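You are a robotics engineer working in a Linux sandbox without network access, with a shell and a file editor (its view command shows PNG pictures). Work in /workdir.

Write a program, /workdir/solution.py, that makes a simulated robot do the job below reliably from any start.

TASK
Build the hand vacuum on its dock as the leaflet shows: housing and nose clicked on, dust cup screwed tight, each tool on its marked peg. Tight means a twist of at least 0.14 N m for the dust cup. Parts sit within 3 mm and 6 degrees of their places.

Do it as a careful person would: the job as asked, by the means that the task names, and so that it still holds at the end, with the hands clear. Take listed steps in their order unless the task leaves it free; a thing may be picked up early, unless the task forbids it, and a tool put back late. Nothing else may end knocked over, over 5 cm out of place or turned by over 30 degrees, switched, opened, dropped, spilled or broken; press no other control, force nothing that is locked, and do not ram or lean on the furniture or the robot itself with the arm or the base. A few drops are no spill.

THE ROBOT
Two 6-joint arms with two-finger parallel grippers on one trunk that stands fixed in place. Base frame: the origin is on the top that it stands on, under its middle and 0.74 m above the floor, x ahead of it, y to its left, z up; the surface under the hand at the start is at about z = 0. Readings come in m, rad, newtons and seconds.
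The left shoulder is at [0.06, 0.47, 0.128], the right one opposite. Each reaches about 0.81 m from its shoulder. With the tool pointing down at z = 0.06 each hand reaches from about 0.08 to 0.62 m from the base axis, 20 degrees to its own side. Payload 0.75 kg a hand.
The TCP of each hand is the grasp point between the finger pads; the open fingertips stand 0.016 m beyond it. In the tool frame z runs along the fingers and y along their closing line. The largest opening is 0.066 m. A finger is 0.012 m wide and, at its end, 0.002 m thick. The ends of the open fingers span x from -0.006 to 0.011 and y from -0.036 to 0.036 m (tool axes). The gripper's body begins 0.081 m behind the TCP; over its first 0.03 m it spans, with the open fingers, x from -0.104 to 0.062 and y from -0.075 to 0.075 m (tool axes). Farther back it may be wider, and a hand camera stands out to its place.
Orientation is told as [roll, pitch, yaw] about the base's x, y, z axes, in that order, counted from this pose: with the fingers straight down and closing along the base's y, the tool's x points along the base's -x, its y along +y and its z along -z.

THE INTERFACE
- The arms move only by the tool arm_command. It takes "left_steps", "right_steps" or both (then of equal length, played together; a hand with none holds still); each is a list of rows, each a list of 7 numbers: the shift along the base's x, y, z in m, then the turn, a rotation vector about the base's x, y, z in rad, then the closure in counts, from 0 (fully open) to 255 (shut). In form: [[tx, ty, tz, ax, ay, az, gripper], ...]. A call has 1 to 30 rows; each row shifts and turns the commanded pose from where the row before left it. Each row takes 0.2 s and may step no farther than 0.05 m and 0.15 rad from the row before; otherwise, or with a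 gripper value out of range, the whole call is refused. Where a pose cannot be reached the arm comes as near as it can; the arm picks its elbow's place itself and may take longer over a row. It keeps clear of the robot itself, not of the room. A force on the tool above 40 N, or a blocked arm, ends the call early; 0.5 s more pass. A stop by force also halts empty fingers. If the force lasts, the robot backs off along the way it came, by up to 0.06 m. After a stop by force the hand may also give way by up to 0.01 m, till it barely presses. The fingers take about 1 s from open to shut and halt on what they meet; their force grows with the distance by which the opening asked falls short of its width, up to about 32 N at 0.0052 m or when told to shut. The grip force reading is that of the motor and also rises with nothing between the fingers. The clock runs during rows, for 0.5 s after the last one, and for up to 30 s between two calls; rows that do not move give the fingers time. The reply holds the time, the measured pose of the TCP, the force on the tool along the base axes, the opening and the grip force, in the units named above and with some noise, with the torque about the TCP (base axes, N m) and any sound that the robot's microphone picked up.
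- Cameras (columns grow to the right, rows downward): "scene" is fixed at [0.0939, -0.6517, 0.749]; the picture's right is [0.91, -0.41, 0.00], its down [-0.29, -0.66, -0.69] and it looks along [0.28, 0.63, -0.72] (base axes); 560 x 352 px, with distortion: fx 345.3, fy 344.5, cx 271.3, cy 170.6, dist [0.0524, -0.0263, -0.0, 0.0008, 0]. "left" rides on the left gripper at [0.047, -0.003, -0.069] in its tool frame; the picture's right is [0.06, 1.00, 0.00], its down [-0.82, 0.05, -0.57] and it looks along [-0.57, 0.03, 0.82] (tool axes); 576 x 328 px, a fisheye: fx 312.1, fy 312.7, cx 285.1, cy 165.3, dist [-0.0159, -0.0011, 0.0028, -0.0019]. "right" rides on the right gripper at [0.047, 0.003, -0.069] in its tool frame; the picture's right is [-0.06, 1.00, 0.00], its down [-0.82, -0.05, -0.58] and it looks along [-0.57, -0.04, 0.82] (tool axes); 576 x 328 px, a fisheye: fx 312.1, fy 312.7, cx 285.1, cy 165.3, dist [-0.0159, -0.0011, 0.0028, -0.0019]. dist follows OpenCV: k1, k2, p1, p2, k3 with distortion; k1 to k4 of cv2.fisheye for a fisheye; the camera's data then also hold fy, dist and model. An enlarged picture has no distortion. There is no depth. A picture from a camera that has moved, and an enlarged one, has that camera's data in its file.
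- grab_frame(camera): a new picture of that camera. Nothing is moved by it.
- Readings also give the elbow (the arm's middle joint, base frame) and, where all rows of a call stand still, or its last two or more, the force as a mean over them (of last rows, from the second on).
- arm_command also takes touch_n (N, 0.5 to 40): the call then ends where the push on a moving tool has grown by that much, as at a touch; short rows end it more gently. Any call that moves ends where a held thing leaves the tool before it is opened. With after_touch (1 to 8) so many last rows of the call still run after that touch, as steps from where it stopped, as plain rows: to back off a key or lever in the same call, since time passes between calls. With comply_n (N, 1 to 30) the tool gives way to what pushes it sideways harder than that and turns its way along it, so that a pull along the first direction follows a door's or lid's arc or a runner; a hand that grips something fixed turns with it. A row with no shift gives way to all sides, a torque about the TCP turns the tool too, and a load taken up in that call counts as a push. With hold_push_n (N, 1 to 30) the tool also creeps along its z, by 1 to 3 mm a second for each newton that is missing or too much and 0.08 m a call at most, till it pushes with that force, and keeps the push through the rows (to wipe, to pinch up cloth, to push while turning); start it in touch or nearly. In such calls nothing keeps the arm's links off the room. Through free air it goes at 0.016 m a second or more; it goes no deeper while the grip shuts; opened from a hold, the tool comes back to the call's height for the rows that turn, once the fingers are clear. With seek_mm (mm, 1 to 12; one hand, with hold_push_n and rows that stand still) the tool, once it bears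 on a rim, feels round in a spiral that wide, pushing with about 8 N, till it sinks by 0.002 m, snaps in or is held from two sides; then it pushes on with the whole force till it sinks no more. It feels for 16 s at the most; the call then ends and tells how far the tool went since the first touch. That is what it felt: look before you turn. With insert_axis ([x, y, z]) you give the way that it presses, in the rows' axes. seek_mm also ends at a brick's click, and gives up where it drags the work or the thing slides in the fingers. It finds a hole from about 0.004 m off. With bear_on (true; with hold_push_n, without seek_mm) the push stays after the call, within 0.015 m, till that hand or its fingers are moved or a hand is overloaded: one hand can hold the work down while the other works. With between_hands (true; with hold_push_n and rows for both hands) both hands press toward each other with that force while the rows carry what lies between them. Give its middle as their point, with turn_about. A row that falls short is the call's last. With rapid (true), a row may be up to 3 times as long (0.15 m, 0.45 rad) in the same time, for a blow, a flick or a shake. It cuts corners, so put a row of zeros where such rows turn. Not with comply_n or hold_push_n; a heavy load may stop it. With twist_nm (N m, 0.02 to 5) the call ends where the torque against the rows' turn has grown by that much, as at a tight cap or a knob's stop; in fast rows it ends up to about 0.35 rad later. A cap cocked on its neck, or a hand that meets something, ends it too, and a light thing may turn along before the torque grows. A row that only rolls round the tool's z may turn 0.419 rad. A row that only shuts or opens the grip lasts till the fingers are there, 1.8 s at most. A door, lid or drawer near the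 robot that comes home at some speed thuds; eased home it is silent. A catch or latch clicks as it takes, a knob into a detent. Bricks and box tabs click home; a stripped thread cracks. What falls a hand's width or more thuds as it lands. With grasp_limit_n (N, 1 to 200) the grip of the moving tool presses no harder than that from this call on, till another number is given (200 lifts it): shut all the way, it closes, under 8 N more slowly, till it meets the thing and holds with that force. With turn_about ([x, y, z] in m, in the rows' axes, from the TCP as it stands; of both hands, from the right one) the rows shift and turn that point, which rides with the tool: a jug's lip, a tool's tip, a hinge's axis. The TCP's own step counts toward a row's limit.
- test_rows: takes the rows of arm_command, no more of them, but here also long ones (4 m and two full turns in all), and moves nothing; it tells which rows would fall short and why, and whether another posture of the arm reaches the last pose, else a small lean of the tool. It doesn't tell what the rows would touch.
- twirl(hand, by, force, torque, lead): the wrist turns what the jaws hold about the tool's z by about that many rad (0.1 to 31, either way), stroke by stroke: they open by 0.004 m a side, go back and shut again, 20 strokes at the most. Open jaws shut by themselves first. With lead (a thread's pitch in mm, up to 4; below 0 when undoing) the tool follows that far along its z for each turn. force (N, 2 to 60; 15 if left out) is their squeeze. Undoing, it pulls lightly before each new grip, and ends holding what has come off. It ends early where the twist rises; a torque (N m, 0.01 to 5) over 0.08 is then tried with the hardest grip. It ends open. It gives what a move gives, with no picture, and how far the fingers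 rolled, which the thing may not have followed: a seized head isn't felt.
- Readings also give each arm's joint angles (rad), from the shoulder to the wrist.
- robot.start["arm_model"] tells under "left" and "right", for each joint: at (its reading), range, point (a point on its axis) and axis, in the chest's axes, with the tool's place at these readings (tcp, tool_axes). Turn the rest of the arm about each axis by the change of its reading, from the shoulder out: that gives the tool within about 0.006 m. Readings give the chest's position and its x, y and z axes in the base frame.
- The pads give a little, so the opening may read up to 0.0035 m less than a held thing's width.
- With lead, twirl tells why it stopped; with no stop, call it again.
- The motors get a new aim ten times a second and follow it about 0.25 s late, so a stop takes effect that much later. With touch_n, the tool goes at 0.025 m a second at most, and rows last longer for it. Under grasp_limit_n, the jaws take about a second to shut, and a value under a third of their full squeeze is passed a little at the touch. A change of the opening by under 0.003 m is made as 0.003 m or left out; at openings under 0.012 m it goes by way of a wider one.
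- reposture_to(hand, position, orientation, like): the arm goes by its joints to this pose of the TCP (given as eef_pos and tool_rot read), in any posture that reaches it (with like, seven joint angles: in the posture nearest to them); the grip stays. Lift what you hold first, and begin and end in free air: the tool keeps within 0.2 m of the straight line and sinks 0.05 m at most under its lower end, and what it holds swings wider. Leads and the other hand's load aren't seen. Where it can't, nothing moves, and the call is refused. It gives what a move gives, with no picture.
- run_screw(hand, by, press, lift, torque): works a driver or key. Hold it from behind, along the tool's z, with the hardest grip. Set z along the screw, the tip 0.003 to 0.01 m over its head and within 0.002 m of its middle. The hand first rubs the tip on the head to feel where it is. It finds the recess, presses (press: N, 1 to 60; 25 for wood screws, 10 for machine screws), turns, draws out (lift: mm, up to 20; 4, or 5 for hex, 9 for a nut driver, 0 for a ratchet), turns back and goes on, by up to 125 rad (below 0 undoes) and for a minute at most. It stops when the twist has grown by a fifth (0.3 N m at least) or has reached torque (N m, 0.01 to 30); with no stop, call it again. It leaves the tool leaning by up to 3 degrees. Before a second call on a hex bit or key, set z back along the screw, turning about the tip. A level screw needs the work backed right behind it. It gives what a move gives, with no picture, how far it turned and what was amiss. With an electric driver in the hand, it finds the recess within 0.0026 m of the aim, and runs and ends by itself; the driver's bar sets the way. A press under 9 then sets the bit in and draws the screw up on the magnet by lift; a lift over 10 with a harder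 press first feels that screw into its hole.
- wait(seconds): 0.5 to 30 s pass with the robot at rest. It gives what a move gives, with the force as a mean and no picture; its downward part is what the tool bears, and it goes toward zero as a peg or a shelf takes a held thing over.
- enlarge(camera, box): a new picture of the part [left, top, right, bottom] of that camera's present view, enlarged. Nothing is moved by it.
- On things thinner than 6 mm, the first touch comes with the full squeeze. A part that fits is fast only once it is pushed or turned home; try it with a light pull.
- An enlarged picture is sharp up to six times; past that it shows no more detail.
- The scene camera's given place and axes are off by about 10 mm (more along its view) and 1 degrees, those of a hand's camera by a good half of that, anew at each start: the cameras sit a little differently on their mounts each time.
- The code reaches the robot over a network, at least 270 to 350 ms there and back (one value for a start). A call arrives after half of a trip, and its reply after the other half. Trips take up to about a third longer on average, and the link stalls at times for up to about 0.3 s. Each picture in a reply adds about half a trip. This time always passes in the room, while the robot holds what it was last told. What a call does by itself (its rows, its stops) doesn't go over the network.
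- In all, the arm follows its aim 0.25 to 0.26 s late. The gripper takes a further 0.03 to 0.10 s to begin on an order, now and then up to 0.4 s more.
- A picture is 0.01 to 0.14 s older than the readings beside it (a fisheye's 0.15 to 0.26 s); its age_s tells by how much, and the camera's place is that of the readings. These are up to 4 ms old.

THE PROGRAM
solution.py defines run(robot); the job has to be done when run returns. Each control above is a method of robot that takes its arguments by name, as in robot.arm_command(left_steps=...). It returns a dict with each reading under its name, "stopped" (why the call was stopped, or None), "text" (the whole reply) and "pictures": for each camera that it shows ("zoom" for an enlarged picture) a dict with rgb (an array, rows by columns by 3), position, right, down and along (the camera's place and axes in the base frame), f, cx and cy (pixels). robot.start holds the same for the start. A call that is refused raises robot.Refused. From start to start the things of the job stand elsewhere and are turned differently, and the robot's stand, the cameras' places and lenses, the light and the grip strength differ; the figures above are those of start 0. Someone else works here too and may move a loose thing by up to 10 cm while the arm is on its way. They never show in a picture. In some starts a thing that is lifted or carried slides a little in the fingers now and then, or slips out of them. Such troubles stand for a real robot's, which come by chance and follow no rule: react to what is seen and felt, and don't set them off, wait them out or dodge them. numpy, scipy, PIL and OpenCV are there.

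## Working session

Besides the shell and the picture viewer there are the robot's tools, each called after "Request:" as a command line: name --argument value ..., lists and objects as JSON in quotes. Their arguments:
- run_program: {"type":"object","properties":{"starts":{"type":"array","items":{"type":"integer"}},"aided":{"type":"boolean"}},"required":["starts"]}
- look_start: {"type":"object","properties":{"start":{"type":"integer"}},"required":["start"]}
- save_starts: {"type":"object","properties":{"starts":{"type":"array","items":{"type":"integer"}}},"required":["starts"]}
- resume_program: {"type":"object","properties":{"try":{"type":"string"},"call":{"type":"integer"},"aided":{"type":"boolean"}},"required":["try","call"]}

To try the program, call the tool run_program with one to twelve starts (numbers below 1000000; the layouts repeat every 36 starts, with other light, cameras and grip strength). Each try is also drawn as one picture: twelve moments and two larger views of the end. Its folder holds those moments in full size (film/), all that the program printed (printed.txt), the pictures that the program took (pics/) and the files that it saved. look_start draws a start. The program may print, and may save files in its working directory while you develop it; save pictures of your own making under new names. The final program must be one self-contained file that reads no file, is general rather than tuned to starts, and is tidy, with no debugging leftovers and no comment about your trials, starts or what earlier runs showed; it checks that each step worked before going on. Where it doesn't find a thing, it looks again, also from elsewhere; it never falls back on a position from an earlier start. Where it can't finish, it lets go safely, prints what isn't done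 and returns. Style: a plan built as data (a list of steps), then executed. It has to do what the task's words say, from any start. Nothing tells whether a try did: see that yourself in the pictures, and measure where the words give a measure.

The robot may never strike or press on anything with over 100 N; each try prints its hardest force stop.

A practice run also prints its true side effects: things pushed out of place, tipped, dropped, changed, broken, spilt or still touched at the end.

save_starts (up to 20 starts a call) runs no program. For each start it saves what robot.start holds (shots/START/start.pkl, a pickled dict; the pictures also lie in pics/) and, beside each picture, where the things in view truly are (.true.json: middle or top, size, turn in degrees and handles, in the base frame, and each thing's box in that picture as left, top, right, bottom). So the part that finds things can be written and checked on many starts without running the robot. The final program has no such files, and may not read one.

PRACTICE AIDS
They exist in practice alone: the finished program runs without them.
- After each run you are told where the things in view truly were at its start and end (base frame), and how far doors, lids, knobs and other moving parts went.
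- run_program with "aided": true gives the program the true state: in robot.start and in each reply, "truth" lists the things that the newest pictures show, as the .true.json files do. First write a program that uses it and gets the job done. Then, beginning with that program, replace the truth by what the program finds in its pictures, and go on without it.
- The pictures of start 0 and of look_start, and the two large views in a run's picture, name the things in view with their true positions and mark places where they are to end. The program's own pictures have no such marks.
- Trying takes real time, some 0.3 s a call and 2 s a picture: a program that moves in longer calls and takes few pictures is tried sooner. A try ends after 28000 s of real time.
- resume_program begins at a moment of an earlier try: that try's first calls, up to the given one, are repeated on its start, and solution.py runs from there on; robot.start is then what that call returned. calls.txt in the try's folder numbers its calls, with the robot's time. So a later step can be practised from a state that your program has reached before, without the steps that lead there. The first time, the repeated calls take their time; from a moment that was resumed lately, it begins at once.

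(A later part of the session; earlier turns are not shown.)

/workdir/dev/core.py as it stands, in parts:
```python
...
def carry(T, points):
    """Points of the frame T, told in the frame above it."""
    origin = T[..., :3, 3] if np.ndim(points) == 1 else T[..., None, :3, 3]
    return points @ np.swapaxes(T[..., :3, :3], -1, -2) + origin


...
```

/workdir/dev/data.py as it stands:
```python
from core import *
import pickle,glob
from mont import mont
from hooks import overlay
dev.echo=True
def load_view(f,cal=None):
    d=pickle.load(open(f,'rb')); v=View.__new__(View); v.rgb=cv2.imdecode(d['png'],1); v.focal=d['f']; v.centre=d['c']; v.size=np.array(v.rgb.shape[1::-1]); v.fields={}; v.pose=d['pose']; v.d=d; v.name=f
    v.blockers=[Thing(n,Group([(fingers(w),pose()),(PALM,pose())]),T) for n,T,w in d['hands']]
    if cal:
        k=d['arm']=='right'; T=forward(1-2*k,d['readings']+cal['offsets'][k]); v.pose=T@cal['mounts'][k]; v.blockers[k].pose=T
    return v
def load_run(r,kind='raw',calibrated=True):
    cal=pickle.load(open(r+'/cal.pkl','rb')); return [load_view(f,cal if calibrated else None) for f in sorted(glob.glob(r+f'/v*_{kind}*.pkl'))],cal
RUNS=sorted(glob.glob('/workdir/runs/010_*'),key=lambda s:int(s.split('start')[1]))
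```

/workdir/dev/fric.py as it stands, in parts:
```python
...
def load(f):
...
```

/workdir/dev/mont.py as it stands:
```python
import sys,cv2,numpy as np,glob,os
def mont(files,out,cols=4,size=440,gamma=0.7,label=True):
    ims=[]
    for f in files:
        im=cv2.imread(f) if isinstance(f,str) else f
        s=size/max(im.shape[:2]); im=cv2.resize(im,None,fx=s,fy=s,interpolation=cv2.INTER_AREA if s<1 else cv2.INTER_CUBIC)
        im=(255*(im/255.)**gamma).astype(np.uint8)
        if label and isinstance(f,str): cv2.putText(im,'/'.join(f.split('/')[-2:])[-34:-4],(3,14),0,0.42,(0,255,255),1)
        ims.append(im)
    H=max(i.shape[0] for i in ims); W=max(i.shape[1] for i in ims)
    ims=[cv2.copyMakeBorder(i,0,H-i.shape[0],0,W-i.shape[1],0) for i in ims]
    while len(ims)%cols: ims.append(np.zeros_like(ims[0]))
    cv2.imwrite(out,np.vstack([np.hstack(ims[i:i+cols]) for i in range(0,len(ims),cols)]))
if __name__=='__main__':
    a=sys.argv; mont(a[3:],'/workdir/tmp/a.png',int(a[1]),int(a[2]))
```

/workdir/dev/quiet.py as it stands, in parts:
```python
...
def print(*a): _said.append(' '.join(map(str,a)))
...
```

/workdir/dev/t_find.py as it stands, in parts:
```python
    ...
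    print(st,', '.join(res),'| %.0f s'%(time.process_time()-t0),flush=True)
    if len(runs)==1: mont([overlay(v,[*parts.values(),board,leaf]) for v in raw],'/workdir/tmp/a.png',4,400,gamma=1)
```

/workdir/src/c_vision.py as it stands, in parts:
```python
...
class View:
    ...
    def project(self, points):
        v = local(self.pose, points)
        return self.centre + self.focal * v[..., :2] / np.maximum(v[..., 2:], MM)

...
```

Request:
run_program --starts '[110,113,114,115,120,133,134,135,136,137,140,143]'

```text
start 110: the program ran to its end; ended at 1270 s after 585 calls; force stops 0; side effects: none; picture: runs/022_start110/film.png
truly, at the start (base frame, m): charging dock middle [0.427, -0.187, 0.029], turned -91.0 degrees; battery handle middle [0.24, 0.32, 0.047], turned -163.0 degrees; fan motor middle [0.197, 0.106, 0.032], turned -100.0 degrees; foam filter middle [0.458, 0.155, 0.023], turned 60.0 degrees; pleated filter middle [0.33, 0.343, 0.03], turned 136.0 degrees; mesh shroud middle [0.21, -0.143, 0.038], turned 112.0 degrees; slot nozzle middle [0.445, 0.079, 0.055], turned 81.0 degrees; dusting brush middle [0.295, -0.289, 0.038], turned 54.0 degrees; wide nozzle middle [0.538, -0.358, 0.012], turned 0.0 degrees; motor housing middle [0.337, 0.254, 0.037], turned -156.0 degrees; dust cup middle [0.19, -0.312, 0.037], turned -144.0 degrees; nose cone middle [0.285, -0.39, 0.03], turned 163.0 degrees; hand vacuum board middle [0.335, -0.03, 0.006], turned -90.0 degrees; hand vacuum leaflet middle [0.609, -0.049, 0.133], turned -89.0 degrees
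truly, at the end (base frame, m): charging dock middle [0.427, -0.187, 0.029], turned -90.0 degrees; battery handle middle [0.428, -0.121, 0.063], turned 87.0 degrees; fan motor middle [0.428, -0.121, 0.106], turned -115.0 degrees; foam filter middle [0.428, -0.121, 0.145], turned -24.0 degrees; pleated filter middle [0.428, -0.121, 0.174], turned 165.0 degrees; mesh shroud middle [0.429, -0.121, 0.172], turned 111.0 degrees; slot nozzle middle [0.464, -0.054, 0.023], turned -97.0 degrees; dusting brush middle [0.295, -0.289, 0.038], turned 54.0 degrees; wide nozzle middle [0.538, -0.358, 0.012], turned 0.0 degrees; motor housing middle [0.428, -0.121, 0.127], turned 103.0 degrees; dust cup middle [0.428, -0.121, 0.178], turned -72.0 degrees; nose cone middle [0.428, -0.121, 0.227], turned -109.0 degrees
LEFT 4 ['put the slot nozzle on the dock'] ['the right arm was stopped: stopped in row 7 (right hand): the', 'the right arm was stopped: stopped in row 15 (right hand): th', 'no grip on the slot nozzle', 'no grip on the slot nozzle', 'no grip on the slot nozzle', 'no grip on the slot nozzle']

start 113: the program ran to its end; ended at 1160 s after 568 calls; force stops 0; side effects: none; picture: runs/022_start113/film.png
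truly, at the start (base frame, m): charging dock middle [0.377, -0.008, 0.029], turned -89.0 degrees; battery handle middle [0.116, 0.322, 0.025], turned 89.0 degrees; fan motor middle [0.243, 0.361, 0.032], turned -126.0 degrees; foam filter middle [0.435, 0.21, 0.023], turned -61.0 degrees; pleated filter middle [0.316, 0.399, 0.03], turned -80.0 degrees; mesh shroud middle [0.124, -0.086, 0.021], turned 89.0 degrees; slot nozzle middle [0.464, -0.068, 0.055], turned -29.0 degrees; dusting brush middle [0.34, -0.179, 0.038], turned -142.0 degrees; wide nozzle middle [0.466, -0.271, 0.041], turned -69.0 degrees; motor housing middle [0.416, 0.455, 0.037], turned 153.0 degrees; dust cup middle [0.245, -0.274, 0.037], turned -115.0 degrees; nose cone middle [0.396, -0.283, 0.03], turned -175.0 degrees; hand vacuum board middle [0.335, 0.07, 0.006], turned -90.0 degrees; hand vacuum leaflet middle [0.61, 0.087, 0.133], turned -89.0 degrees
truly, at the end (base frame, m): charging dock middle [0.377, -0.007, 0.029], turned -89.0 degrees; battery handle middle [0.377, 0.058, 0.063], turned -160.0 degrees; fan motor middle [0.377, 0.057, 0.106], turned 145.0 degrees; foam filter middle [0.377, 0.058, 0.145], turned -145.0 degrees; pleated filter middle [0.377, 0.058, 0.174], turned 179.0 degrees; mesh shroud middle [0.377, 0.058, 0.172], turned -125.0 degrees; slot nozzle middle [0.385, -0.009, 0.071], turned 91.0 degrees; dusting brush middle [0.387, -0.055, 0.054], turned -152.0 degrees; wide nozzle middle [0.387, -0.099, 0.057], turned -89.0 degrees; motor housing middle [0.377, 0.058, 0.127], turned 18.0 degrees; dust cup middle [0.377, 0.058, 0.178], turned 105.0 degrees; nose cone middle [0.377, 0.058, 0.227], turned -108.0 degrees
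LEFT 0 [] []

start 114: the program ran to its end; ended at 1110 s after 537 calls; force stops 0; side effects: none; picture: runs/022_start114/film.png
truly, at the start (base frame, m): charging dock middle [0.315, 0.02, 0.029], turned -90.0 degrees; battery handle middle [0.149, 0.273, 0.04], turned -36.0 degrees; fan motor middle [0.223, 0.166, 0.032], turned 70.0 degrees; foam filter middle [0.444, 0.025, 0.023], turned 136.0 degrees; pleated filter middle [0.307, 0.278, 0.03], turned -92.0 degrees; mesh shroud middle [0.218, -0.087, 0.038], turned -34.0 degrees; slot nozzle middle [0.453, -0.155, 0.055], turned -82.0 degrees; dusting brush middle [0.47, -0.341, 0.038], turned -128.0 degrees; wide nozzle middle [0.388, -0.298, 0.041], turned 28.0 degrees; motor housing middle [0.41, 0.388, 0.037], turned 162.0 degrees; dust cup middle [0.152, -0.187, 0.032], turned 96.0 degrees; nose cone middle [0.29, -0.274, 0.03], turned 68.0 degrees; hand vacuum board middle [0.335, 0.02, 0.006], turned -90.0 degrees; hand vacuum leaflet middle [0.614, 0.059, 0.133], turned -90.0 degrees
truly, at the end (base frame, m): charging dock middle [0.315, 0.021, 0.029], turned -90.0 degrees; battery handle middle [0.316, 0.086, 0.063], turned 49.0 degrees; fan motor middle [0.316, 0.086, 0.106], turned 111.0 degrees; foam filter middle [0.316, 0.087, 0.145], turned 87.0 degrees; pleated filter middle [0.316, 0.087, 0.174], turned -152.0 degrees; mesh shroud middle [0.316, 0.087, 0.172], turned 25.0 degrees; slot nozzle middle [0.324, 0.019, 0.071], turned -88.0 degrees; dusting brush middle [0.324, -0.027, 0.054], turned 2.0 degrees; wide nozzle middle [0.324, -0.071, 0.057], turned 90.0 degrees; motor housing middle [0.316, 0.086, 0.127], turned 36.0 degrees; dust cup middle [0.316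, 0.086, 0.178], turned -157.0 degrees; nose cone middle [0.316, 0.086, 0.227], turned 150.0 degrees
LEFT 0 [] []

start 115: the program ran to its end; ended at 1439 s after 670 calls; force stops 0; side effects: none; picture: runs/022_start115/film.png
truly, at the start (base frame, m): charging dock middle [0.327, -0.042, 0.029], turned 77.0 degrees; battery handle middle [0.178, 0.077, 0.047], turned 103.0 degrees; fan motor middle [0.141, 0.179, 0.02], turned 51.0 degrees; foam filter middle [0.414, 0.123, 0.023], turned 64.0 degrees; pleated filter middle [0.428, 0.343, 0.03], turned -144.0 degrees; mesh shroud middle [0.198, -0.185, 0.038], turned 50.0 degrees; slot nozzle middle [0.337, -0.199, 0.055], turned 173.0 degrees; dusting brush middle [0.402, -0.456, 0.017], turned -178.0 degrees; wide nozzle middle [0.529, -0.305, 0.012], turned 169.0 degrees; motor housing middle [0.332, 0.227, 0.037], turned 169.0 degrees; dust cup middle [0.232, -0.36, 0.037], turned 119.0 degrees; nose cone middle [0.321, -0.323, 0.03], turned 170.0 degrees; hand vacuum board middle [0.335, -0.03, 0.006], turned -90.0 degrees; hand vacuum leaflet middle [0.605, -0.03, 0.133], turned -90.0 degrees
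truly, at the end (base frame, m): charging dock middle [0.327, -0.042, 0.029], turned 77.0 degrees; battery handle middle [0.312, -0.105, 0.063], turned 149.0 degrees; fan motor middle [0.312, -0.106, 0.106], turned 133.0 degrees; foam filter middle [0.312, -0.105, 0.145], turned 71.0 degrees; pleated filter middle [0.312, -0.105, 0.174], turned 132.0 degrees; mesh shroud middle [0.312, -0.105, 0.172], turned 7.0 degrees; slot nozzle middle [0.32, -0.038, 0.071], turned 74.0 degrees; dusting brush middle [0.33, 0.005, 0.054], turned -135.0 degrees; wide nozzle middle [0.34, 0.05, 0.057], turned 76.0 degrees; motor housing middle [0.312, -0.105, 0.127], turned 165.0 degrees; dust cup middle [0.312, -0.105, 0.178], turned 127.0 degrees; nose cone middle [0.312, -0.105, 0.227], turned 179.0 degrees
truly, parts that move: teal card box right front ear turns from 90 (shut) to 0 (open) degrees: -0 at the start, -0 to -0 on the way, -0 at the end; teal card box right side turns from 90 (shut) to 0 (open) degrees: 0 at the start, 0 to 0 on the way, 0 at the end; teal card box right back ear turns from 90 (shut) to 0 (open) degrees: 0 at the start, 0 to 0 on the way, 0 at the end
LEFT 0 [] ['the dust cup is not in the fingers as it was taken', 'the wide nozzle is not in the fingers as it was taken', 'the right arm was stopped: stopped in row 6 (right hand): the']

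start 120: the program ran to its end; ended at 1147 s after 527 calls; force stops 0; side effects: none; picture: runs/022_start120/film.png
truly, at the start (base frame, m): charging dock middle [0.315, -0.03, 0.029], turned -90.0 degrees; battery handle middle [0.116, 0.163, 0.025], turned -84.0 degrees; fan motor middle [0.242, 0.17, 0.032], turned -22.0 degrees; foam filter middle [0.454, -0.008, 0.023], turned 163.0 degrees; pleated filter middle [0.477, 0.252, 0.03], turned -175.0 degrees; mesh shroud middle [0.21, -0.087, 0.038], turned 164.0 degrees; slot nozzle middle [0.46, 0.108, 0.055], turned 166.0 degrees; dusting brush middle [0.571, -0.282, 0.017], turned 64.0 degrees; wide nozzle middle [0.315, -0.276, 0.041], turned 136.0 degrees; motor housing middle [0.33, 0.249, 0.037], turned 109.0 degrees; dust cup middle [0.259, -0.383, 0.037], turned 176.0 degrees; nose cone middle [0.423, -0.26, 0.03], turned 71.0 degrees; hand vacuum board middle [0.335, -0.03, 0.006], turned -90.0 degrees; hand vacuum leaflet middle [0.613, -0.021, 0.133], turned -89.0 degrees
truly, at the end (base frame, m): charging dock middle [0.315, -0.03, 0.029], turned -90.0 degrees; battery handle middle [0.315, 0.034, 0.063], turned 10.0 degrees; fan motor middle [0.315, 0.034, 0.106], turned -64.0 degrees; pleated filter middle [0.315, 0.034, 0.174], turned 166.0 degrees; mesh shroud middle [0.315, 0.034, 0.172], turned -157.0 degrees; slot nozzle middle [0.323, -0.032, 0.071], turned -88.0 degrees; dusting brush middle [0.323, -0.077, 0.054], turned -162.0 degrees; wide nozzle middle [0.324, -0.122, 0.057], turned -90.0 degrees; motor housing middle [0.315, 0.034, 0.127], turned 58.0 degrees; dust cup middle [0.315, 0.034, 0.178], turned 74.0 degrees; nose cone middle [0.315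, 0.034, 0.227], turned -179.0 degrees
LEFT 0 [] []

start 133: the program ran to its end; ended at 1345 s after 666 calls; force stops 0; side effects: none; picture: runs/022_start133/film.png
truly, at the start (base frame, m): charging dock middle [0.316, 0.01, 0.029], turned 7.0 degrees; battery handle middle [0.204, 0.155, 0.047], turned -17.0 degrees; fan motor middle [0.251, 0.258, 0.032], turned -136.0 degrees; foam filter middle [0.439, 0.167, 0.023], turned -65.0 degrees; pleated filter middle [0.431, 0.286, 0.03], turned 5.0 degrees; mesh shroud middle [0.136, -0.163, 0.021], turned 83.0 degrees; slot nozzle middle [0.442, -0.165, 0.055], turned 162.0 degrees; dusting brush middle [0.433, -0.516, 0.026], turned 6.0 degrees; wide nozzle middle [0.343, -0.299, 0.041], turned 139.0 degrees; motor housing middle [0.358, 0.306, 0.037], turned 90.0 degrees; dust cup middle [0.164, -0.27, 0.034], turned -151.0 degrees; nose cone middle [0.298, -0.405, 0.03], turned -36.0 degrees; hand vacuum board middle [0.335, -0.03, 0.006], turned -90.0 degrees; hand vacuum leaflet middle [0.608, -0.058, 0.133], turned -91.0 degrees
truly, at the end (base frame, m): charging dock middle [0.316, 0.01, 0.029], turned 7.0 degrees; battery handle middle [0.251, 0.003, 0.063], turned 22.0 degrees; fan motor middle [0.252, 0.002, 0.106], turned 154.0 degrees; foam filter middle [0.252, 0.002, 0.145], turned -154.0 degrees; pleated filter middle [0.252, 0.002, 0.174], turned -97.0 degrees; mesh shroud middle [0.251, 0.003, 0.172], turned -78.0 degrees; slot nozzle middle [0.317, 0.019, 0.071], turned 6.0 degrees; dusting brush middle [0.362, 0.024, 0.054], turned -12.0 degrees; wide nozzle middle [0.407, 0.03, 0.057], turned -174.0 degrees; motor housing middle [0.251, 0.003, 0.127],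 turned 100.0 degrees; dust cup middle [0.251, 0.003, 0.178], turned 14.0 degrees; nose cone middle [0.251, 0.003, 0.227], turned 148.0 degrees
LEFT 0 [] ['the fingers missed the foam filter', 'the wide nozzle cannot be set down with this grip', 'the wide nozzle cannot be set down with this grip']

start 134: the program ran to its end; ended at 1160 s after 554 calls; force stops 0; side effects: none; picture: runs/022_start134/film.png
truly, at the start (base frame, m): charging dock middle [0.315, -0.03, 0.029], turned -90.0 degrees; battery handle middle [0.218, 0.31, 0.047], turned -140.0 degrees; fan motor middle [0.152, 0.21, 0.024], turned 102.0 degrees; foam filter middle [0.405, -0.111, 0.023], turned -37.0 degrees; pleated filter middle [0.376, 0.4, 0.015], turned 2.0 degrees; mesh shroud middle [0.233, -0.196, 0.038], turned -8.0 degrees; slot nozzle middle [0.444, -0.194, 0.055], turned -170.0 degrees; dusting brush middle [0.405, -0.297, 0.038], turned 158.0 degrees; wide nozzle middle [0.422, -0.411, 0.041], turned 174.0 degrees; motor housing middle [0.468, 0.217, 0.037], turned 50.0 degrees; dust cup middle [0.177, -0.314, 0.037], turned 147.0 degrees; nose cone middle [0.325, -0.254, 0.03], turned -90.0 degrees; hand vacuum board middle [0.335, -0.03, 0.006], turned -90.0 degrees; hand vacuum leaflet middle [0.605, -0.03, 0.133], turned -90.0 degrees
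truly, at the end (base frame, m): charging dock middle [0.315, -0.03, 0.029], turned -90.0 degrees; battery handle middle [0.315, 0.035, 0.063], turned -165.0 degrees; fan motor middle [0.315, 0.034, 0.106], turned -158.0 degrees; foam filter middle [0.315, 0.035, 0.145], turned 16.0 degrees; pleated filter middle [0.315, 0.034, 0.174], turned 72.0 degrees; mesh shroud middle [0.315, 0.035, 0.172], turned 78.0 degrees; slot nozzle middle [0.323, -0.031, 0.071], turned -90.0 degrees; dusting brush middle [0.323, -0.076, 0.054], turned -174.0 degrees; wide nozzle middle [0.322, -0.122, 0.057], turned -90.0 degrees; motor housing middle [0.315, 0.035, 0.127], turned 27.0 degrees; dust cup middle [0.315, 0.035, 0.178], turned -107.0 degrees; nose cone middle [0.315, 0.035, 0.227], turned -18.0 degrees
LEFT 0 [] ['the dust cup is no longer where it was']

start 135: the program ran to its end; ended at 1184 s after 574 calls; force stops 0; side effects: none; picture: runs/022_start135/film.png
truly, at the start (base frame, m): charging dock middle [0.329, 0.019, 0.029], turned -176.0 degrees; battery handle middle [0.276, 0.26, 0.047], turned -52.0 degrees; fan motor middle [0.255, 0.387, 0.032], turned 165.0 degrees; foam filter middle [0.375, 0.227, 0.023], turned 96.0 degrees; pleated filter middle [0.285, 0.19, 0.03], turned -175.0 degrees; mesh shroud middle [0.262, -0.287, 0.038], turned -78.0 degrees; slot nozzle middle [0.434, -0.081, 0.055], turned -128.0 degrees; dusting brush middle [0.321, -0.19, 0.038], turned 36.0 degrees; wide nozzle middle [0.432, -0.383, 0.012], turned 108.0 degrees; motor housing middle [0.337, 0.452, 0.037], turned -147.0 degrees; dust cup middle [0.212, -0.173, 0.037], turned -178.0 degrees; nose cone middle [0.404, -0.164, 0.03], turned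 -129.0 degrees; hand vacuum board middle [0.335, 0.07, 0.006], turned -90.0 degrees; hand vacuum leaflet middle [0.614, 0.08, 0.133], turned -90.0 degrees
truly, at the end (base frame, m): charging dock middle [0.33, 0.02, 0.029], turned -176.0 degrees; battery handle middle [0.395, 0.024, 0.063], turned -7.0 degrees; fan motor middle [0.395, 0.024, 0.106], turned 50.0 degrees; foam filter middle [0.395, 0.025, 0.145], turned -16.0 degrees; pleated filter middle [0.395, 0.025, 0.174], turned 117.0 degrees; mesh shroud middle [0.395, 0.025, 0.172], turned -140.0 degrees; slot nozzle middle [0.328, 0.012, 0.071], turned -178.0 degrees; dusting brush middle [0.283, 0.009, 0.054], turned 79.0 degrees; wide nozzle middle [0.239, 0.006, 0.057], turned 4.0 degrees; motor housing middle [0.395, 0.024, 0.127], turned -11.0 degrees; dust cup middle [0.395, 0.024, 0.178], turned 27.0 degrees; nose cone middle [0.395, 0.024, 0.227], turned -146.0 degrees
LEFT 0 [] []

start 136: the program ran to its end; ended at 1227 s after 584 calls; force stops 0; side effects: none; picture: runs/022_start136/film.png
truly, at the start (base frame, m): charging dock middle [0.304, -0.03, 0.029], turned -89.0 degrees; battery handle middle [0.184, 0.149, 0.047], turned 153.0 degrees; fan motor middle [0.189, 0.266, 0.032], turned -70.0 degrees; foam filter middle [0.453, 0.09, 0.023], turned 121.0 degrees; pleated filter middle [0.314, 0.313, 0.03], turned -138.0 degrees; mesh shroud middle [0.112, -0.199, 0.021], turned 88.0 degrees; slot nozzle middle [0.419, -0.096, 0.055], turned 90.0 degrees; dusting brush middle [0.342, -0.3, 0.038], turned -170.0 degrees; wide nozzle middle [0.481, -0.448, 0.012], turned -90.0 degrees; motor housing middle [0.344, 0.208, 0.037], turned -88.0 degrees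; dust cup middle [0.19, -0.374, 0.037], turned -32.0 degrees; nose cone middle [0.327, -0.403, 0.03], turned 166.0 degrees; hand vacuum board middle [0.324, -0.03, 0.006], turned -89.0 degrees; hand vacuum leaflet middle [0.608, -0.023, 0.133], turned -91.0 degrees
truly, at the end (base frame, m): charging dock middle [0.305, -0.029, 0.029], turned -89.0 degrees; battery handle middle [0.304, 0.036, 0.063], turned 124.0 degrees; fan motor middle [0.304, 0.036, 0.106], turned -18.0 degrees; foam filter middle [0.304, 0.036, 0.145], turned 127.0 degrees; pleated filter middle [0.304, 0.036, 0.174], turned 131.0 degrees; mesh shroud middle [0.304, 0.037, 0.172], turned 129.0 degrees; slot nozzle middle [0.313, -0.03, 0.071], turned 92.0 degrees; dusting brush middle [0.314, -0.076, 0.054], turned -39.0 degrees; wide nozzle middle [0.315, -0.12, 0.057], turned -91.0 degrees; motor housing middle [0.304, 0.036, 0.127], turned 121.0 degrees; dust cup middle [0.304, 0.036, 0.178], turned 20.0 degrees; nose cone middle [0.304, 0.036, 0.227], turned 158.0 degrees
LEFT 0 [] ['the right arm was stopped: stopped in row 7 (right hand): the', 'the wide nozzle cannot be set down with this grip']

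start 137: the program ran to its end; ended at 1143 s after 541 calls; force stops 0; side effects: none; picture: runs/022_start137/film.png
truly, at the start (base frame, m): charging dock middle [0.352, -0.038, 0.029], turned -72.0 degrees; battery handle middle [0.262, 0.343, 0.047], turned 165.0 degrees; fan motor middle [0.185, 0.276, 0.032], turned 17.0 degrees; foam filter middle [0.43, 0.151, 0.023], turned -150.0 degrees; pleated filter middle [0.539, 0.274, 0.015], turned 91.0 degrees; mesh shroud middle [0.215, -0.192, 0.038], turned -20.0 degrees; slot nozzle middle [0.376, -0.206, 0.055], turned 0.0 degrees; dusting brush middle [0.469, -0.408, 0.038], turned -32.0 degrees; wide nozzle middle [0.385, -0.338, 0.041], turned -16.0 degrees; motor housing middle [0.375, 0.333, 0.037], turned -75.0 degrees; dust cup middle [0.24, -0.359, 0.037], turned -13.0 degrees; nose cone middle [0.302, -0.435, 0.026], turned 0.0 degrees; hand vacuum board middle [0.335, -0.03, 0.006], turned -90.0 degrees; hand vacuum leaflet middle [0.605, -0.03, 0.133], turned -90.0 degrees
truly, at the end (base frame, m): charging dock middle [0.352, -0.038, 0.029], turned -72.0 degrees; battery handle middle [0.332, 0.024, 0.063], turned -171.0 degrees; fan motor middle [0.332, 0.024, 0.106], turned 67.0 degrees; foam filter middle [0.332, 0.024, 0.145], turned -118.0 degrees; pleated filter middle [0.332, 0.025, 0.174], turned 136.0 degrees; mesh shroud middle [0.332, 0.024, 0.172], turned 44.0 degrees; slot nozzle middle [0.36, -0.037, 0.071], turned 110.0 degrees; dusting brush middle [0.375, -0.081, 0.054], turned -45.0 degrees; wide nozzle middle [0.388, -0.122, 0.057], turned 108.0 degrees; motor housing middle [0.332, 0.024, 0.127], turned 45.0 degrees; dust cup middle [0.332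, 0.024, 0.178], turned 104.0 degrees; nose cone middle [0.332, 0.024, 0.227], turned 141.0 degrees
LEFT 0 [] ['the left arm was stopped: stopped in row 17 (left hand): the ']

start 140: the program ran to its end; ended at 1059 s after 533 calls; force stops 0; side effects: none; picture: runs/022_start140/film.png
truly, at the start (base frame, m): charging dock middle [0.315, -0.03, 0.029], turned -90.0 degrees; battery handle middle [0.281, 0.146, 0.047], turned -86.0 degrees; fan motor middle [0.243, 0.301, 0.032], turned 40.0 degrees; foam filter middle [0.4, 0.135, 0.023], turned 107.0 degrees; pleated filter middle [0.41, 0.312, 0.03], turned 128.0 degrees; mesh shroud middle [0.22, -0.009, 0.038], turned 168.0 degrees; slot nozzle middle [0.454, -0.211, 0.055], turned -2.0 degrees; dusting brush middle [0.451, -0.537, 0.026], turned -27.0 degrees; wide nozzle middle [0.3, -0.26, 0.041], turned -81.0 degrees; motor housing middle [0.416, 0.242, 0.037], turned 116.0 degrees; dust cup middle [0.221, -0.389, 0.037], turned 40.0 degrees; nose cone middle [0.324, -0.404, 0.03], turned -73.0 degrees; hand vacuum board middle [0.335, -0.03, 0.006], turned -90.0 degrees; hand vacuum leaflet middle [0.605, -0.03, 0.133], turned -90.0 degrees
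truly, at the end (base frame, m): charging dock middle [0.315, -0.029, 0.029], turned -90.0 degrees; battery handle middle [0.315, 0.036, 0.063], turned -109.0 degrees; fan motor middle [0.316, 0.036, 0.106], turned 58.0 degrees; foam filter middle [0.315, 0.036, 0.145], turned 49.0 degrees; pleated filter middle [0.315, 0.036, 0.174], turned 55.0 degrees; mesh shroud middle [0.315, 0.036, 0.172], turned 134.0 degrees; slot nozzle middle [0.323, -0.031, 0.071], turned 92.0 degrees; dusting brush middle [0.323, -0.076, 0.054], turned -121.0 degrees; wide nozzle middle [0.323, -0.121, 0.057], turned -90.0 degrees; motor housing middle [0.315, 0.036, 0.127], turned 59.0 degrees; dust cup middle [0.315, 0.036, 0.178], turned 68.0 degrees; nose cone middle [0.315, 0.036, 0.227], turned 51.0 degrees
LEFT 0 [] []

start 143: the program ran to its end; ended at 1177 s after 559 calls; force stops 0; side effects: none; picture: runs/022_start143/film.png
truly, at the start (base frame, m): charging dock middle [0.315, -0.03, 0.029], turned -90.0 degrees; battery handle middle [0.209, -0.079, 0.047], turned -170.0 degrees; fan motor middle [0.135, 0.087, 0.02], turned 90.0 degrees; foam filter middle [0.414, 0.056, 0.023], turned -81.0 degrees; pleated filter middle [0.466, 0.278, 0.03], turned -4.0 degrees; mesh shroud middle [0.259, -0.465, 0.021], turned 1.0 degrees; slot nozzle middle [0.472, -0.085, 0.055], turned -114.0 degrees; dusting brush middle [0.527, -0.395, 0.017], turned -98.0 degrees; wide nozzle middle [0.29, -0.313, 0.041], turned 33.0 degrees; motor housing middle [0.344, 0.204, 0.037], turned -169.0 degrees; dust cup middle [0.223, -0.331, 0.037], turned -165.0 degrees; nose cone middle [0.407, -0.418, 0.03], turned 67.0 degrees; hand vacuum board middle [0.335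, -0.03, 0.006], turned -90.0 degrees; hand vacuum leaflet middle [0.605, -0.03, 0.133], turned -90.0 degrees
truly, at the end (base frame, m): charging dock middle [0.315, -0.03, 0.029], turned -90.0 degrees; battery handle middle [0.315, 0.035, 0.063], turned 168.0 degrees; fan motor middle [0.315, 0.035, 0.106], turned -89.0 degrees; foam filter middle [0.315, 0.035, 0.145], turned -69.0 degrees; pleated filter middle [0.315, 0.035, 0.174], turned 4.0 degrees; mesh shroud middle [0.315, 0.034, 0.172], turned 74.0 degrees; slot nozzle middle [0.323, -0.031, 0.071], turned -89.0 degrees; dusting brush middle [0.323, -0.076, 0.054], turned 38.0 degrees; wide nozzle middle [0.323, -0.123, 0.057], turned 90.0 degrees; motor housing middle [0.315, 0.035, 0.127], turned 23.0 degrees; dust cup middle [0.315, 0.035, 0.178], turned -21.0 degrees; nose cone middle [0.315, 0.035, 0.227], turned -172.0 degrees
LEFT 0 [] ['the motor housing is not in the fingers as it was taken']
```

```bash
cd /workdir; sort -k3 -n -r tmp/mem.txt | head -2; F='follow\|kept\|checkpoint\|  spot\|stops so far\|settle'; grep -A400 "put the slot" runs/022_start110/log.txt | grep -v "$F" | head -48 | cut -c1-260; grep -A60 "put the foam" runs/022_start120/log.txt | grep "error\|short" | head -4
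```

```text
Mem:            3984        3189         748          13         299         795
Mem:            3984        3108         745          13         385         876
 501  1050  150 ===== put the slot nozzle on the dock
 501  1050  150   !! reset right
 507  1063  151 look slot nozzle [('slot', -6, -0.15, 180), ('slot', -7, -0.17, 180), ('slot', -8, -0.21, 0), ('slot', -14, -0.29, 94), ('slot', -14, -0.29, 94), ('slot', -16, -0.33, 94)]
 507  1063  152   fit [[0.16 0.04]] [0.3815 0.6372 0.0456] 179.4
 511  1072  155 search slot nozzle None []
 536  1114  161 search slot nozzle 1.25 [(array([ 0.4635, -0.05  ,  0.0221]), np.float64(0.5592439972121259))]
 540  1125  162 look slot nozzle [('slot', 39, 0.84, 95), ('slot', 39, 0.83, 95), ('slot', 38, 0.82, 93), ('slot', 31, 0.67, 84), ('slot', 30, 0.65, 85), ('slot', 18, 0.39, 24)]
 540  1125  163   fit [[0.42 0.38]] [ 0.4653 -0.0552  0.0201] 95.0
 540  1125  171 ##### TROUBLE no grip on the slot nozzle
 540  1125  171    at [('carry_out', 2089), ('put', 2223), ('fetch', 2215), ('plan_move', 1649)]
 544  1143  172 dock again [[0.56 0.54]] [ 0.7 -1.  -0.4 -0.1  0.1 -0.1]
 548  1152  173   compare [[0.38, 0.5], [0.41, 0.42]] base moved [-0.7  1.9  1.7] lean 0.2
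 548  1152  174    error [ 0.1 -0.1 -0.5] lean 0.0 yaw 0.0
 548  1152  174 ===== put the slot nozzle on the dock
 552  1166  175 look slot nozzle [('slot', 28, 0.59, 94), ('slot', 26, 0.55, 92), ('slot', 25, 0.54, 95), ('slot', 22, 0.48, 79), ('slot', 21, 0.39, 85), ('slot', 21, 0.44, 91)]
 552  1166  175   fit [[0.42 0.24]] [ 0.464  -0.0545  0.0227] 94.7
 556  1174  177 search slot nozzle None [(array([ 0.467 , -0.054 ,  0.0198]), np.float64(0.7886057616329061))]
 560  1186  178 look slot nozzle [('slot', 23, 0.51, 98), ('slot', 21, 0.47, 96), ('slot', 17, 0.39, 103), ('slot', 15, 0.35, 81), ('slot', 15, 0.31, 85), ('slot', 9, 0.19, 118)]
 560  1186  178   fit [[0.34 0.41]] [ 0.4639 -0.0547  0.0225] 96.5
 560  1186  186 ##### TROUBLE no grip on the slot nozzle
 560  1186  186    at [('carry_out', 2089), ('put', 2223), ('fetch', 2215), ('plan_move', 1649)]
 564  1203  186 dock again [[0.58 0.54]] [ 0.1 -2.2 -2.5  0.   0.   0. ]
 568  1212  188   compare [[0.49, 0.54], [0.35, 0.4]] base moved [-0.3  0.8  2.5] lean 0.2
 568  1212  188    error [ 0.   0.  -0.1] lean 0.2 yaw -0.0
 568  1212  188 ===== put the slot nozzle on the dock
 572  1222  189 look slot nozzle [('slot', 34, 0.74, 93), ('slot', 33, 0.7, 93), ('slot', 32, 0.72, 100), ('slot', 25, 0.62, 76), ('slot', 25, 0.56, 84), ('slot', 14, 0.32, 23)]
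 572  1222  189   fit [[0.31 0.45]] [ 0.4651 -0.0547  0.0217] 94.6
 572  1222  197 ##### TROUBLE no grip on the slot nozzle
 572  1222  197    at [('carry_out', 2089), ('put', 2223), ('fetch', 2215), ('plan_move', 1649)]
 576  1238  197 dock again [[0.57 0.54]] [ 0.4 -0.3 -1.8  0.   0.1  0. ]
 580  1246  199   compare [[0.55, 0.46], [0.42, 0.43]] base moved [ 0.3 -0.7  1.2] lean 0.2
 580  1246  199    error [ 0. -0. -0.] lean 0.2 yaw 0.0
 580  1246  199 ===== put the slot nozzle on the dock
 584  1257  200 look slot nozzle [('slot', 33, 0.77, 94), ('slot', 27, 0.6, 100), ('slot', 26, 0.59, 96), ('slot', 22, 0.51, 78), ('slot', 18, 0.39, 89), ('slot', 9, 0.22, 2)]
 584  1257  200   fit [[0.47 0.48]] [ 0.4648 -0.0539  0.0221] 94.4
 584  1257  208 ##### TROUBLE no grip on the slot nozzle
 584  1257  208    at [('carry_out', 2089), ('put', 2223), ('fetch', 2215), ('plan_move', 1649)]
 584  1257  208 peak MB 762
 584  1257  208 Traceback (most recent call last):
  File "solution.py", line 2089, in carry_out
    getattr(self, step.action)(step)
    ~~~~~~~~~~~~~~~~~~~~~~~~~~^^^^^^
  File "solution.py", line 2223, in put
    if arm := self.fetch(step):
              ~~~~~~~~~~^^^^^^
  File "solution.py", line 2215, in fetch
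    move = plan_move(self.cell, part, self.release(step), step.rise, direct)
  File "solution.py", line 1649, in plan_move
 173   396   93    error [ 0.2  0.2 45. ] lean 0.6 yaw -0.3
 178   408   94   short -0.5 
 182   411   95    error [ 0.1 -0.  -0.1] lean 0.8 yaw -0.3
```

View /workdir/runs/022_start110/film.png

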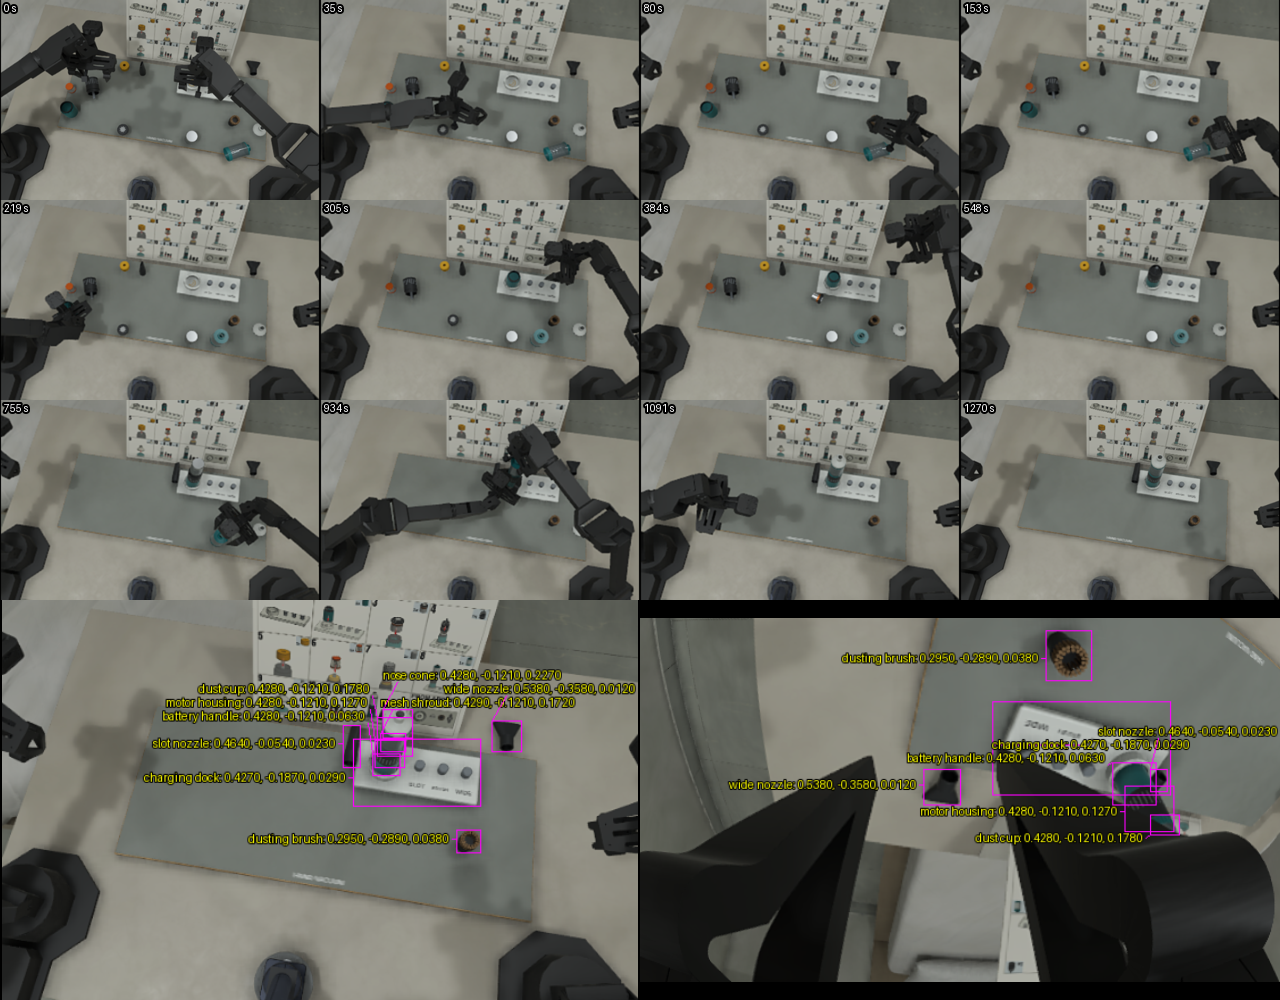

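```bash
cd /workdir; grep -n "found\|survey check\|TROUBLE\|=====\|look slot\|search slot\|!! arm\|plan " runs/022_start110/log.txt | head -40 | cut -c1-250; grep "survey check" runs/022_*/log.txt | cut -c1-200
```

```text
1:   0     0    1 ===== find the dock and the parts
81:  54   103   75 found [('moto', 0.54), ('dust', 0.69), ('batt', 0.54), ('wide', 0.68), ('foam', 0.83), ('dust', 0.68), ('nose', 0.53), ('slot', 0.51), ('fan ', 0.61), ('mesh', 0.53), ('plea', 0.58)]
82:  54   103   75 survey check ['slot nozzle off 605 mm 94 deg']
83:  54   103   75 ===== keep the parts from rolling off the board
92:  58   144   77 plan 2.01 right tilt 60 [ 0.22  -0.24   0.012]
107:  75   185   79 ===== put the battery handle on the dock
117:  81   200   81 plan 0.31 left tilt 45 direct
144: 104   248   87 ===== put the fan motor on the battery handle
154: 110   263   89 plan 0.01 right tilt 30 direct
164: 120   286   90   !! arm_command stopped in row 7 (right hand): the held thing left the tool; the commanded pose is now the measured one {'stopped in row 7 (right hand)': 'the held thing left the tool; the commanded pose is now the measured one'}
165: 120   286   90 ##### TROUBLE the right arm was stopped: stopped in row 7 (right hand): the held thing left the tool; the commanded pose is now the measured one
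178: 132   311   93 ===== put the fan motor on the battery handle
205: 146   344   99 plan 0.02 right tilt 30 direct
216: 157   370  100   !! arm_command stopped in row 15 (right hand): the held thing left the tool; the commanded pose is now the measured one {'heard': 'thud', 'stopped in row 15 (right hand)': 'the held thing left the tool; the commanded pose is now
217: 157   370  100 ##### TROUBLE the right arm was stopped: stopped in row 15 (right hand): the held thing left the tool; the commanded pose is now the measured one
230: 169   393  102 ===== put the fan motor on the battery handle
238: 173   403  107 plan 2.26 right tilt 75 direct
265: 196   449  110 ===== put the motor housing on the battery handle
275: 202   470  112 plan 0.49 left tilt 60 direct
302: 225   513  116 ===== click the motor housing home
315: 237   539  117   !! arm_command None {'heard': 'snap'}
317: 240   543  117 ===== put the foam filter on the motor housing
327: 246   556  118 plan 1.04 left tilt 52 direct
352: 268   597  121 ===== put the pleated filter on the motor housing
362: 274   613  123 plan 0.62 left tilt 60 direct
400: 303   664  128 ===== put the mesh shroud on the motor housing
410: 309   680  130 plan 0.09 right tilt 30 direct
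439: 335   727  134 ===== put the dust cup on the motor housing
449: 341   744  135 plan 0.11 right tilt 30 direct
481: 368   796  140 ===== screw the dust cup tight
556: 455   957  144 ===== put the nose cone on the dust cup
567: 462   978  145 plan 0.29 right tilt 15 direct
593: 485  1020  150 ===== click the nose cone home
607: 498  1046  150   !! arm_command None {'heard': 'snap'}
609: 501  1050  150 ===== put the slot nozzle on the dock
615: 507  1063  151 look slot nozzle [('slot', -6, -0.15, 180), ('slot', -7, -0.17, 180), ('slot', -8, -0.21, 0), ('slot', -14, -0.29, 94), ('slot', -14, -0.29, 94), ('slot', -16, -0.33, 94)]
636: 511  1072  155 search slot nozzle None []
664: 536  1114  161 search slot nozzle 1.25 [(array([ 0.4635, -0.05  ,  0.0221]), np.float64(0.5592439972121259))]
666: 540  1125  162 look slot nozzle [('slot', 39, 0.84, 95), ('slot', 39, 0.83, 95), ('slot', 38, 0.82, 93), ('slot', 31, 0.67, 84), ('slot', 30, 0.65, 85), ('slot', 18, 0.39, 24)]
670: 540  1125  171 ##### TROUBLE no grip on the slot nozzle
runs/022_start110/log.txt:  54   103   75 survey check ['slot nozzle off 605 mm 94 deg']
runs/022_start113/log.txt:  54    98   78 survey check []
runs/022_start114/log.txt:  54    99   78 survey check []
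runs/022_start115/log.txt:  54   102   71 survey check []
runs/022_start120/log.txt:  54   105   70 survey check []
runs/022_start133/log.txt:  54    96   71 survey check []
runs/022_start134/log.txt:  54    97   69 survey check []
runs/022_start135/log.txt:  54   102   65 survey check []
runs/022_start136/log.txt:  54    99   80 survey check []
runs/022_start137/log.txt:  54   103   85 survey check []
runs/022_start140/log.txt:  54    99   67 survey check []
runs/022_start143/log.txt:  58   110   91 survey check []
```

```bash
cd /workdir; sed -n 1,82p runs/022_start110/log.txt | grep "  spot" | grep "slot\|0.44\|0.45" | cut -c1-220; cd dev; cat > t_slot.py <<'EOF'
from data import *
import sys
R='/workdir/runs/022_start110/'
cp=pickle.load(open(R+'cp_secure.pkl','rb')); P=cp['things']['slot nozzle']; print(P[:3,3],P[:3,2])
ims=[]
for f in sorted(glob.glob(R+'v*_raw.pkl')):
    v=load_view(f)
    for k,p in enumerate((carry(P,np.array([0,0,0.04])),np.array([0.445,0.079,0.05]))):
        u=v.project(p[None])[0]
        if (u>0).all() and (u<v.size).all():
            im=cv2.getRectSubPix(v.rgb[...,::-1].copy(),(200,200),tuple(map(float,u))); cv2.putText(im,f[-12:-8]+' '+'FT'[k],(2,14),0,0.5,(0,0,255)); ims.append(im)
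cv2.imwrite('/workdir/tmp/a.png',np.hstack(ims))
EOF
python3 t_slot.py
```

```text
  54   103   20   spot [ 0.295 -0.29 ] [('dusting', 29, 0.68, 0), ('slot', 1, 0.05, 0), ('dusting', 1, 0.03, 180), ('slot', 1, 0.04, 0), ('dusting', 0, -0.01, 87)]
  54   103   23   spot [0.325 0.255] [('motor', 46, 0.54, 90), ('motor', 45, 0.55, 90), ('motor', 36, 0.46, 90), ('motor', 35, 0.45, 90), ('motor', 22, 0.26, 0)]
  54   103   44   spot [0.195 0.1  ] [('fan', 22, 0.61, 4), ('fan', 22, 0.6, 5), ('mesh', 14, 0.45, 15), ('fan', 12, 0.37, 177), ('fan', 12, 0.36, 169)]
  54   103   57   spot [ 0.505 -0.36 ] [('wide', 32, 0.68, 100), ('wide', 31, 0.67, 101), ('slot', 17, 0.38, 108), ('slot', 16, 0.41, 65), ('slot', 16, 0.38, 110)]
  54   103   67   spot [0.455 0.65 ] [('motor', 35, 0.45, 90), ('motor', 34, 0.44, 90), ('motor', 30, 0.42, 90), ('motor', 29, 0.37, 90), ('motor', 28, 0.36, 90)]
[0.4742 0.6678 0.0176] [-0.9215  0.3819 -0.0698]
```

View /workdir/tmp/a.png

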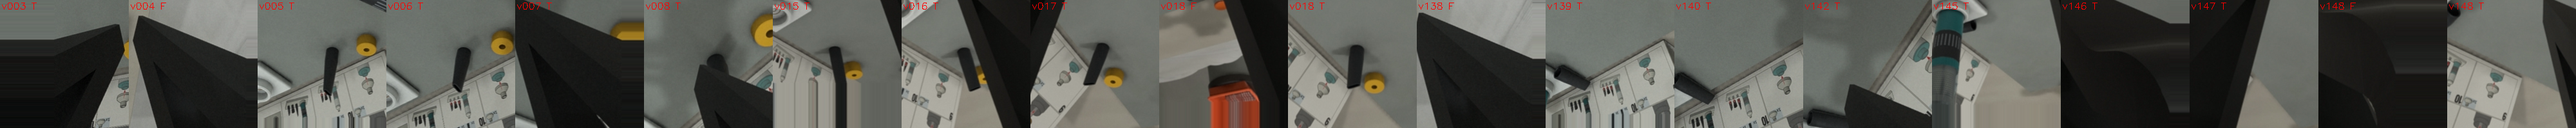

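```bash
cd /workdir; F='follow\|kept\|checkpoint\|  spot\|stops so far\|settle\|   at \|!! reset\|  fit'; for s in 133 136 115 143; do echo "--- $s"; grep -v "$F" runs/022_start$s/log.txt | grep -B5 "TROUBLE" | grep -v "^--\|look \|compare\|error\|=====\|dock again" | cut -c1-150 | sed 's/  */ /g'; done
```

```text
--- 133
 182 384 98 plan 0.58 left tilt 15 direct
 185 389 98 reach foam filter left score 0.61 share 0.9 [ 0.2 0.6 0. 0. -0. 0. ]
 188 396 98 shut 0.0298 for 0.037 7.1
 188 396 98 ##### TROUBLE the fingers missed the foam filter
 533 1086 147 plan 1.12 right tilt 30 direct
 536 1092 147 reach wide nozzle right score 0.41 share 0.85 [-1.2 0.4 -0.3 -1.3 -0.4 0.2]
 541 1101 147 shut 0.053 for 0.0564 29.1
 543 1103 148 in hand 0.38 moved [-0.6 0.8 -2.7 -1.3 0.5 1.4] width 0.053
 543 1103 148 over inf
 543 1103 148 ##### TROUBLE the wide nozzle cannot be set down with this grip
 577 1173 155 plan 1.12 right tilt 30 direct
 580 1177 155 reach wide nozzle right score 0.43 share 0.84 [-0.5 0.4 1.4 1.4 1.2 -0.4]
 585 1186 155 shut 0.0528 for 0.0564 28.7
 587 1188 155 in hand 0.47 moved [-2.6 0.1 -1.9 -0.6 0.4 0.5] width 0.0528
 587 1188 155 over inf
 587 1188 155 ##### TROUBLE the wide nozzle cannot be set down with this grip
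--- 136
 223 478 116 reach mesh shroud right score 0.42 share 0.39 [-1.5 -0.5 0.8 -0. -0.8 0. ]
 228 488 116 shut 0.0412 for 0.043000000000000003 32.7
 230 490 116 in hand 0.51 moved [-0.1 0.5 -0.1 0.3 -0.6 -0.3] width 0.0412
 230 490 116 over 0.06
 231 493 116 !! arm_command stopped in row 7 (right hand): the held thing left the tool; the commanded pose is now the measured one {'heard': 'th
 231 493 116 ##### TROUBLE the right arm was stopped: stopped in row 7 (right hand): the held thing left the tool; the commanded pose is now the me
 494 1026 154 plan 1.5 right tilt 52 direct
 497 1035 154 reach wide nozzle right score 0.49 share 0.7 [ 1.5 -0.5 0.7 0.9 0.1 0.5]
 502 1044 154 shut 0.0277 for 0.026000000000000002 32.5
 504 1046 154 in hand 0.5 moved [-0.6 1.4 -2.6 0.9 -1.7 -2.2] width 0.025
 504 1046 154 over inf
 504 1046 154 ##### TROUBLE the wide nozzle cannot be set down with this grip
--- 115
 249 532 110 plan 0.86 right tilt 75 direct
 252 538 110 reach dust cup right score 0.46 share 0.75 [-0.4 -0.5 -0. 0. 0. 0.1]
 257 548 110 shut 0.047 for 0.05 33.3
 259 551 111 in hand 0.19 moved [ 6.9 1.7 21.5 3.4 -2.2 -8.9] width 0.0478
 259 551 111 ##### TROUBLE the dust cup is not in the fingers as it was taken
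 514 1067 150 plan 2.02 left tilt 52 direct
 518 1078 150 reach wide nozzle left score 0.41 share 0.78 [ 1. 0.1 0.3 0.2 -0.2 0.3]
 523 1088 150 shut 0.0248 for 0.026000000000000002 33.3
 525 1090 151 in hand 0.07 moved [ 1. -0.4 -2.6 2.1 16.9 -2.6] width 0.0244
 525 1090 151 ##### TROUBLE the wide nozzle is not in the fingers as it was taken
 563 1185 161 plan 3.04 right tilt 52 [0.22 0.04 0.012]
 566 1195 161 reach wide nozzle right score 0.54 share 0.78 [ 0.8 1.1 0.5 0.6 0.1 -0. ]
 571 1204 161 shut 0.0264 for 0.026000000000000002 32.6
 572 1206 161 !! arm_command stopped in row 6 (right hand): the held thing left the tool; the commanded pose is now the measured one {'stopped in 
 572 1206 161 ##### TROUBLE the right arm was stopped: stopped in row 6 (right hand): the held thing left the tool; the commanded pose is now the me
--- 143
 127 288 110 plan 0.71 left tilt 75 direct
 130 295 110 reach motor housing left score 0.46 share 0.71 [-0.5 -0.7 1. -0.1 -0.1 0. ]
 133 301 110 shut 0.0478 for 0.05 32.2
 135 304 112 in hand 0.09 moved [-8.1 -0.5 7.4 15.2 18.2 10.7] width 0.0483
 135 304 112 ##### TROUBLE the motor housing is not in the fingers as it was taken
```

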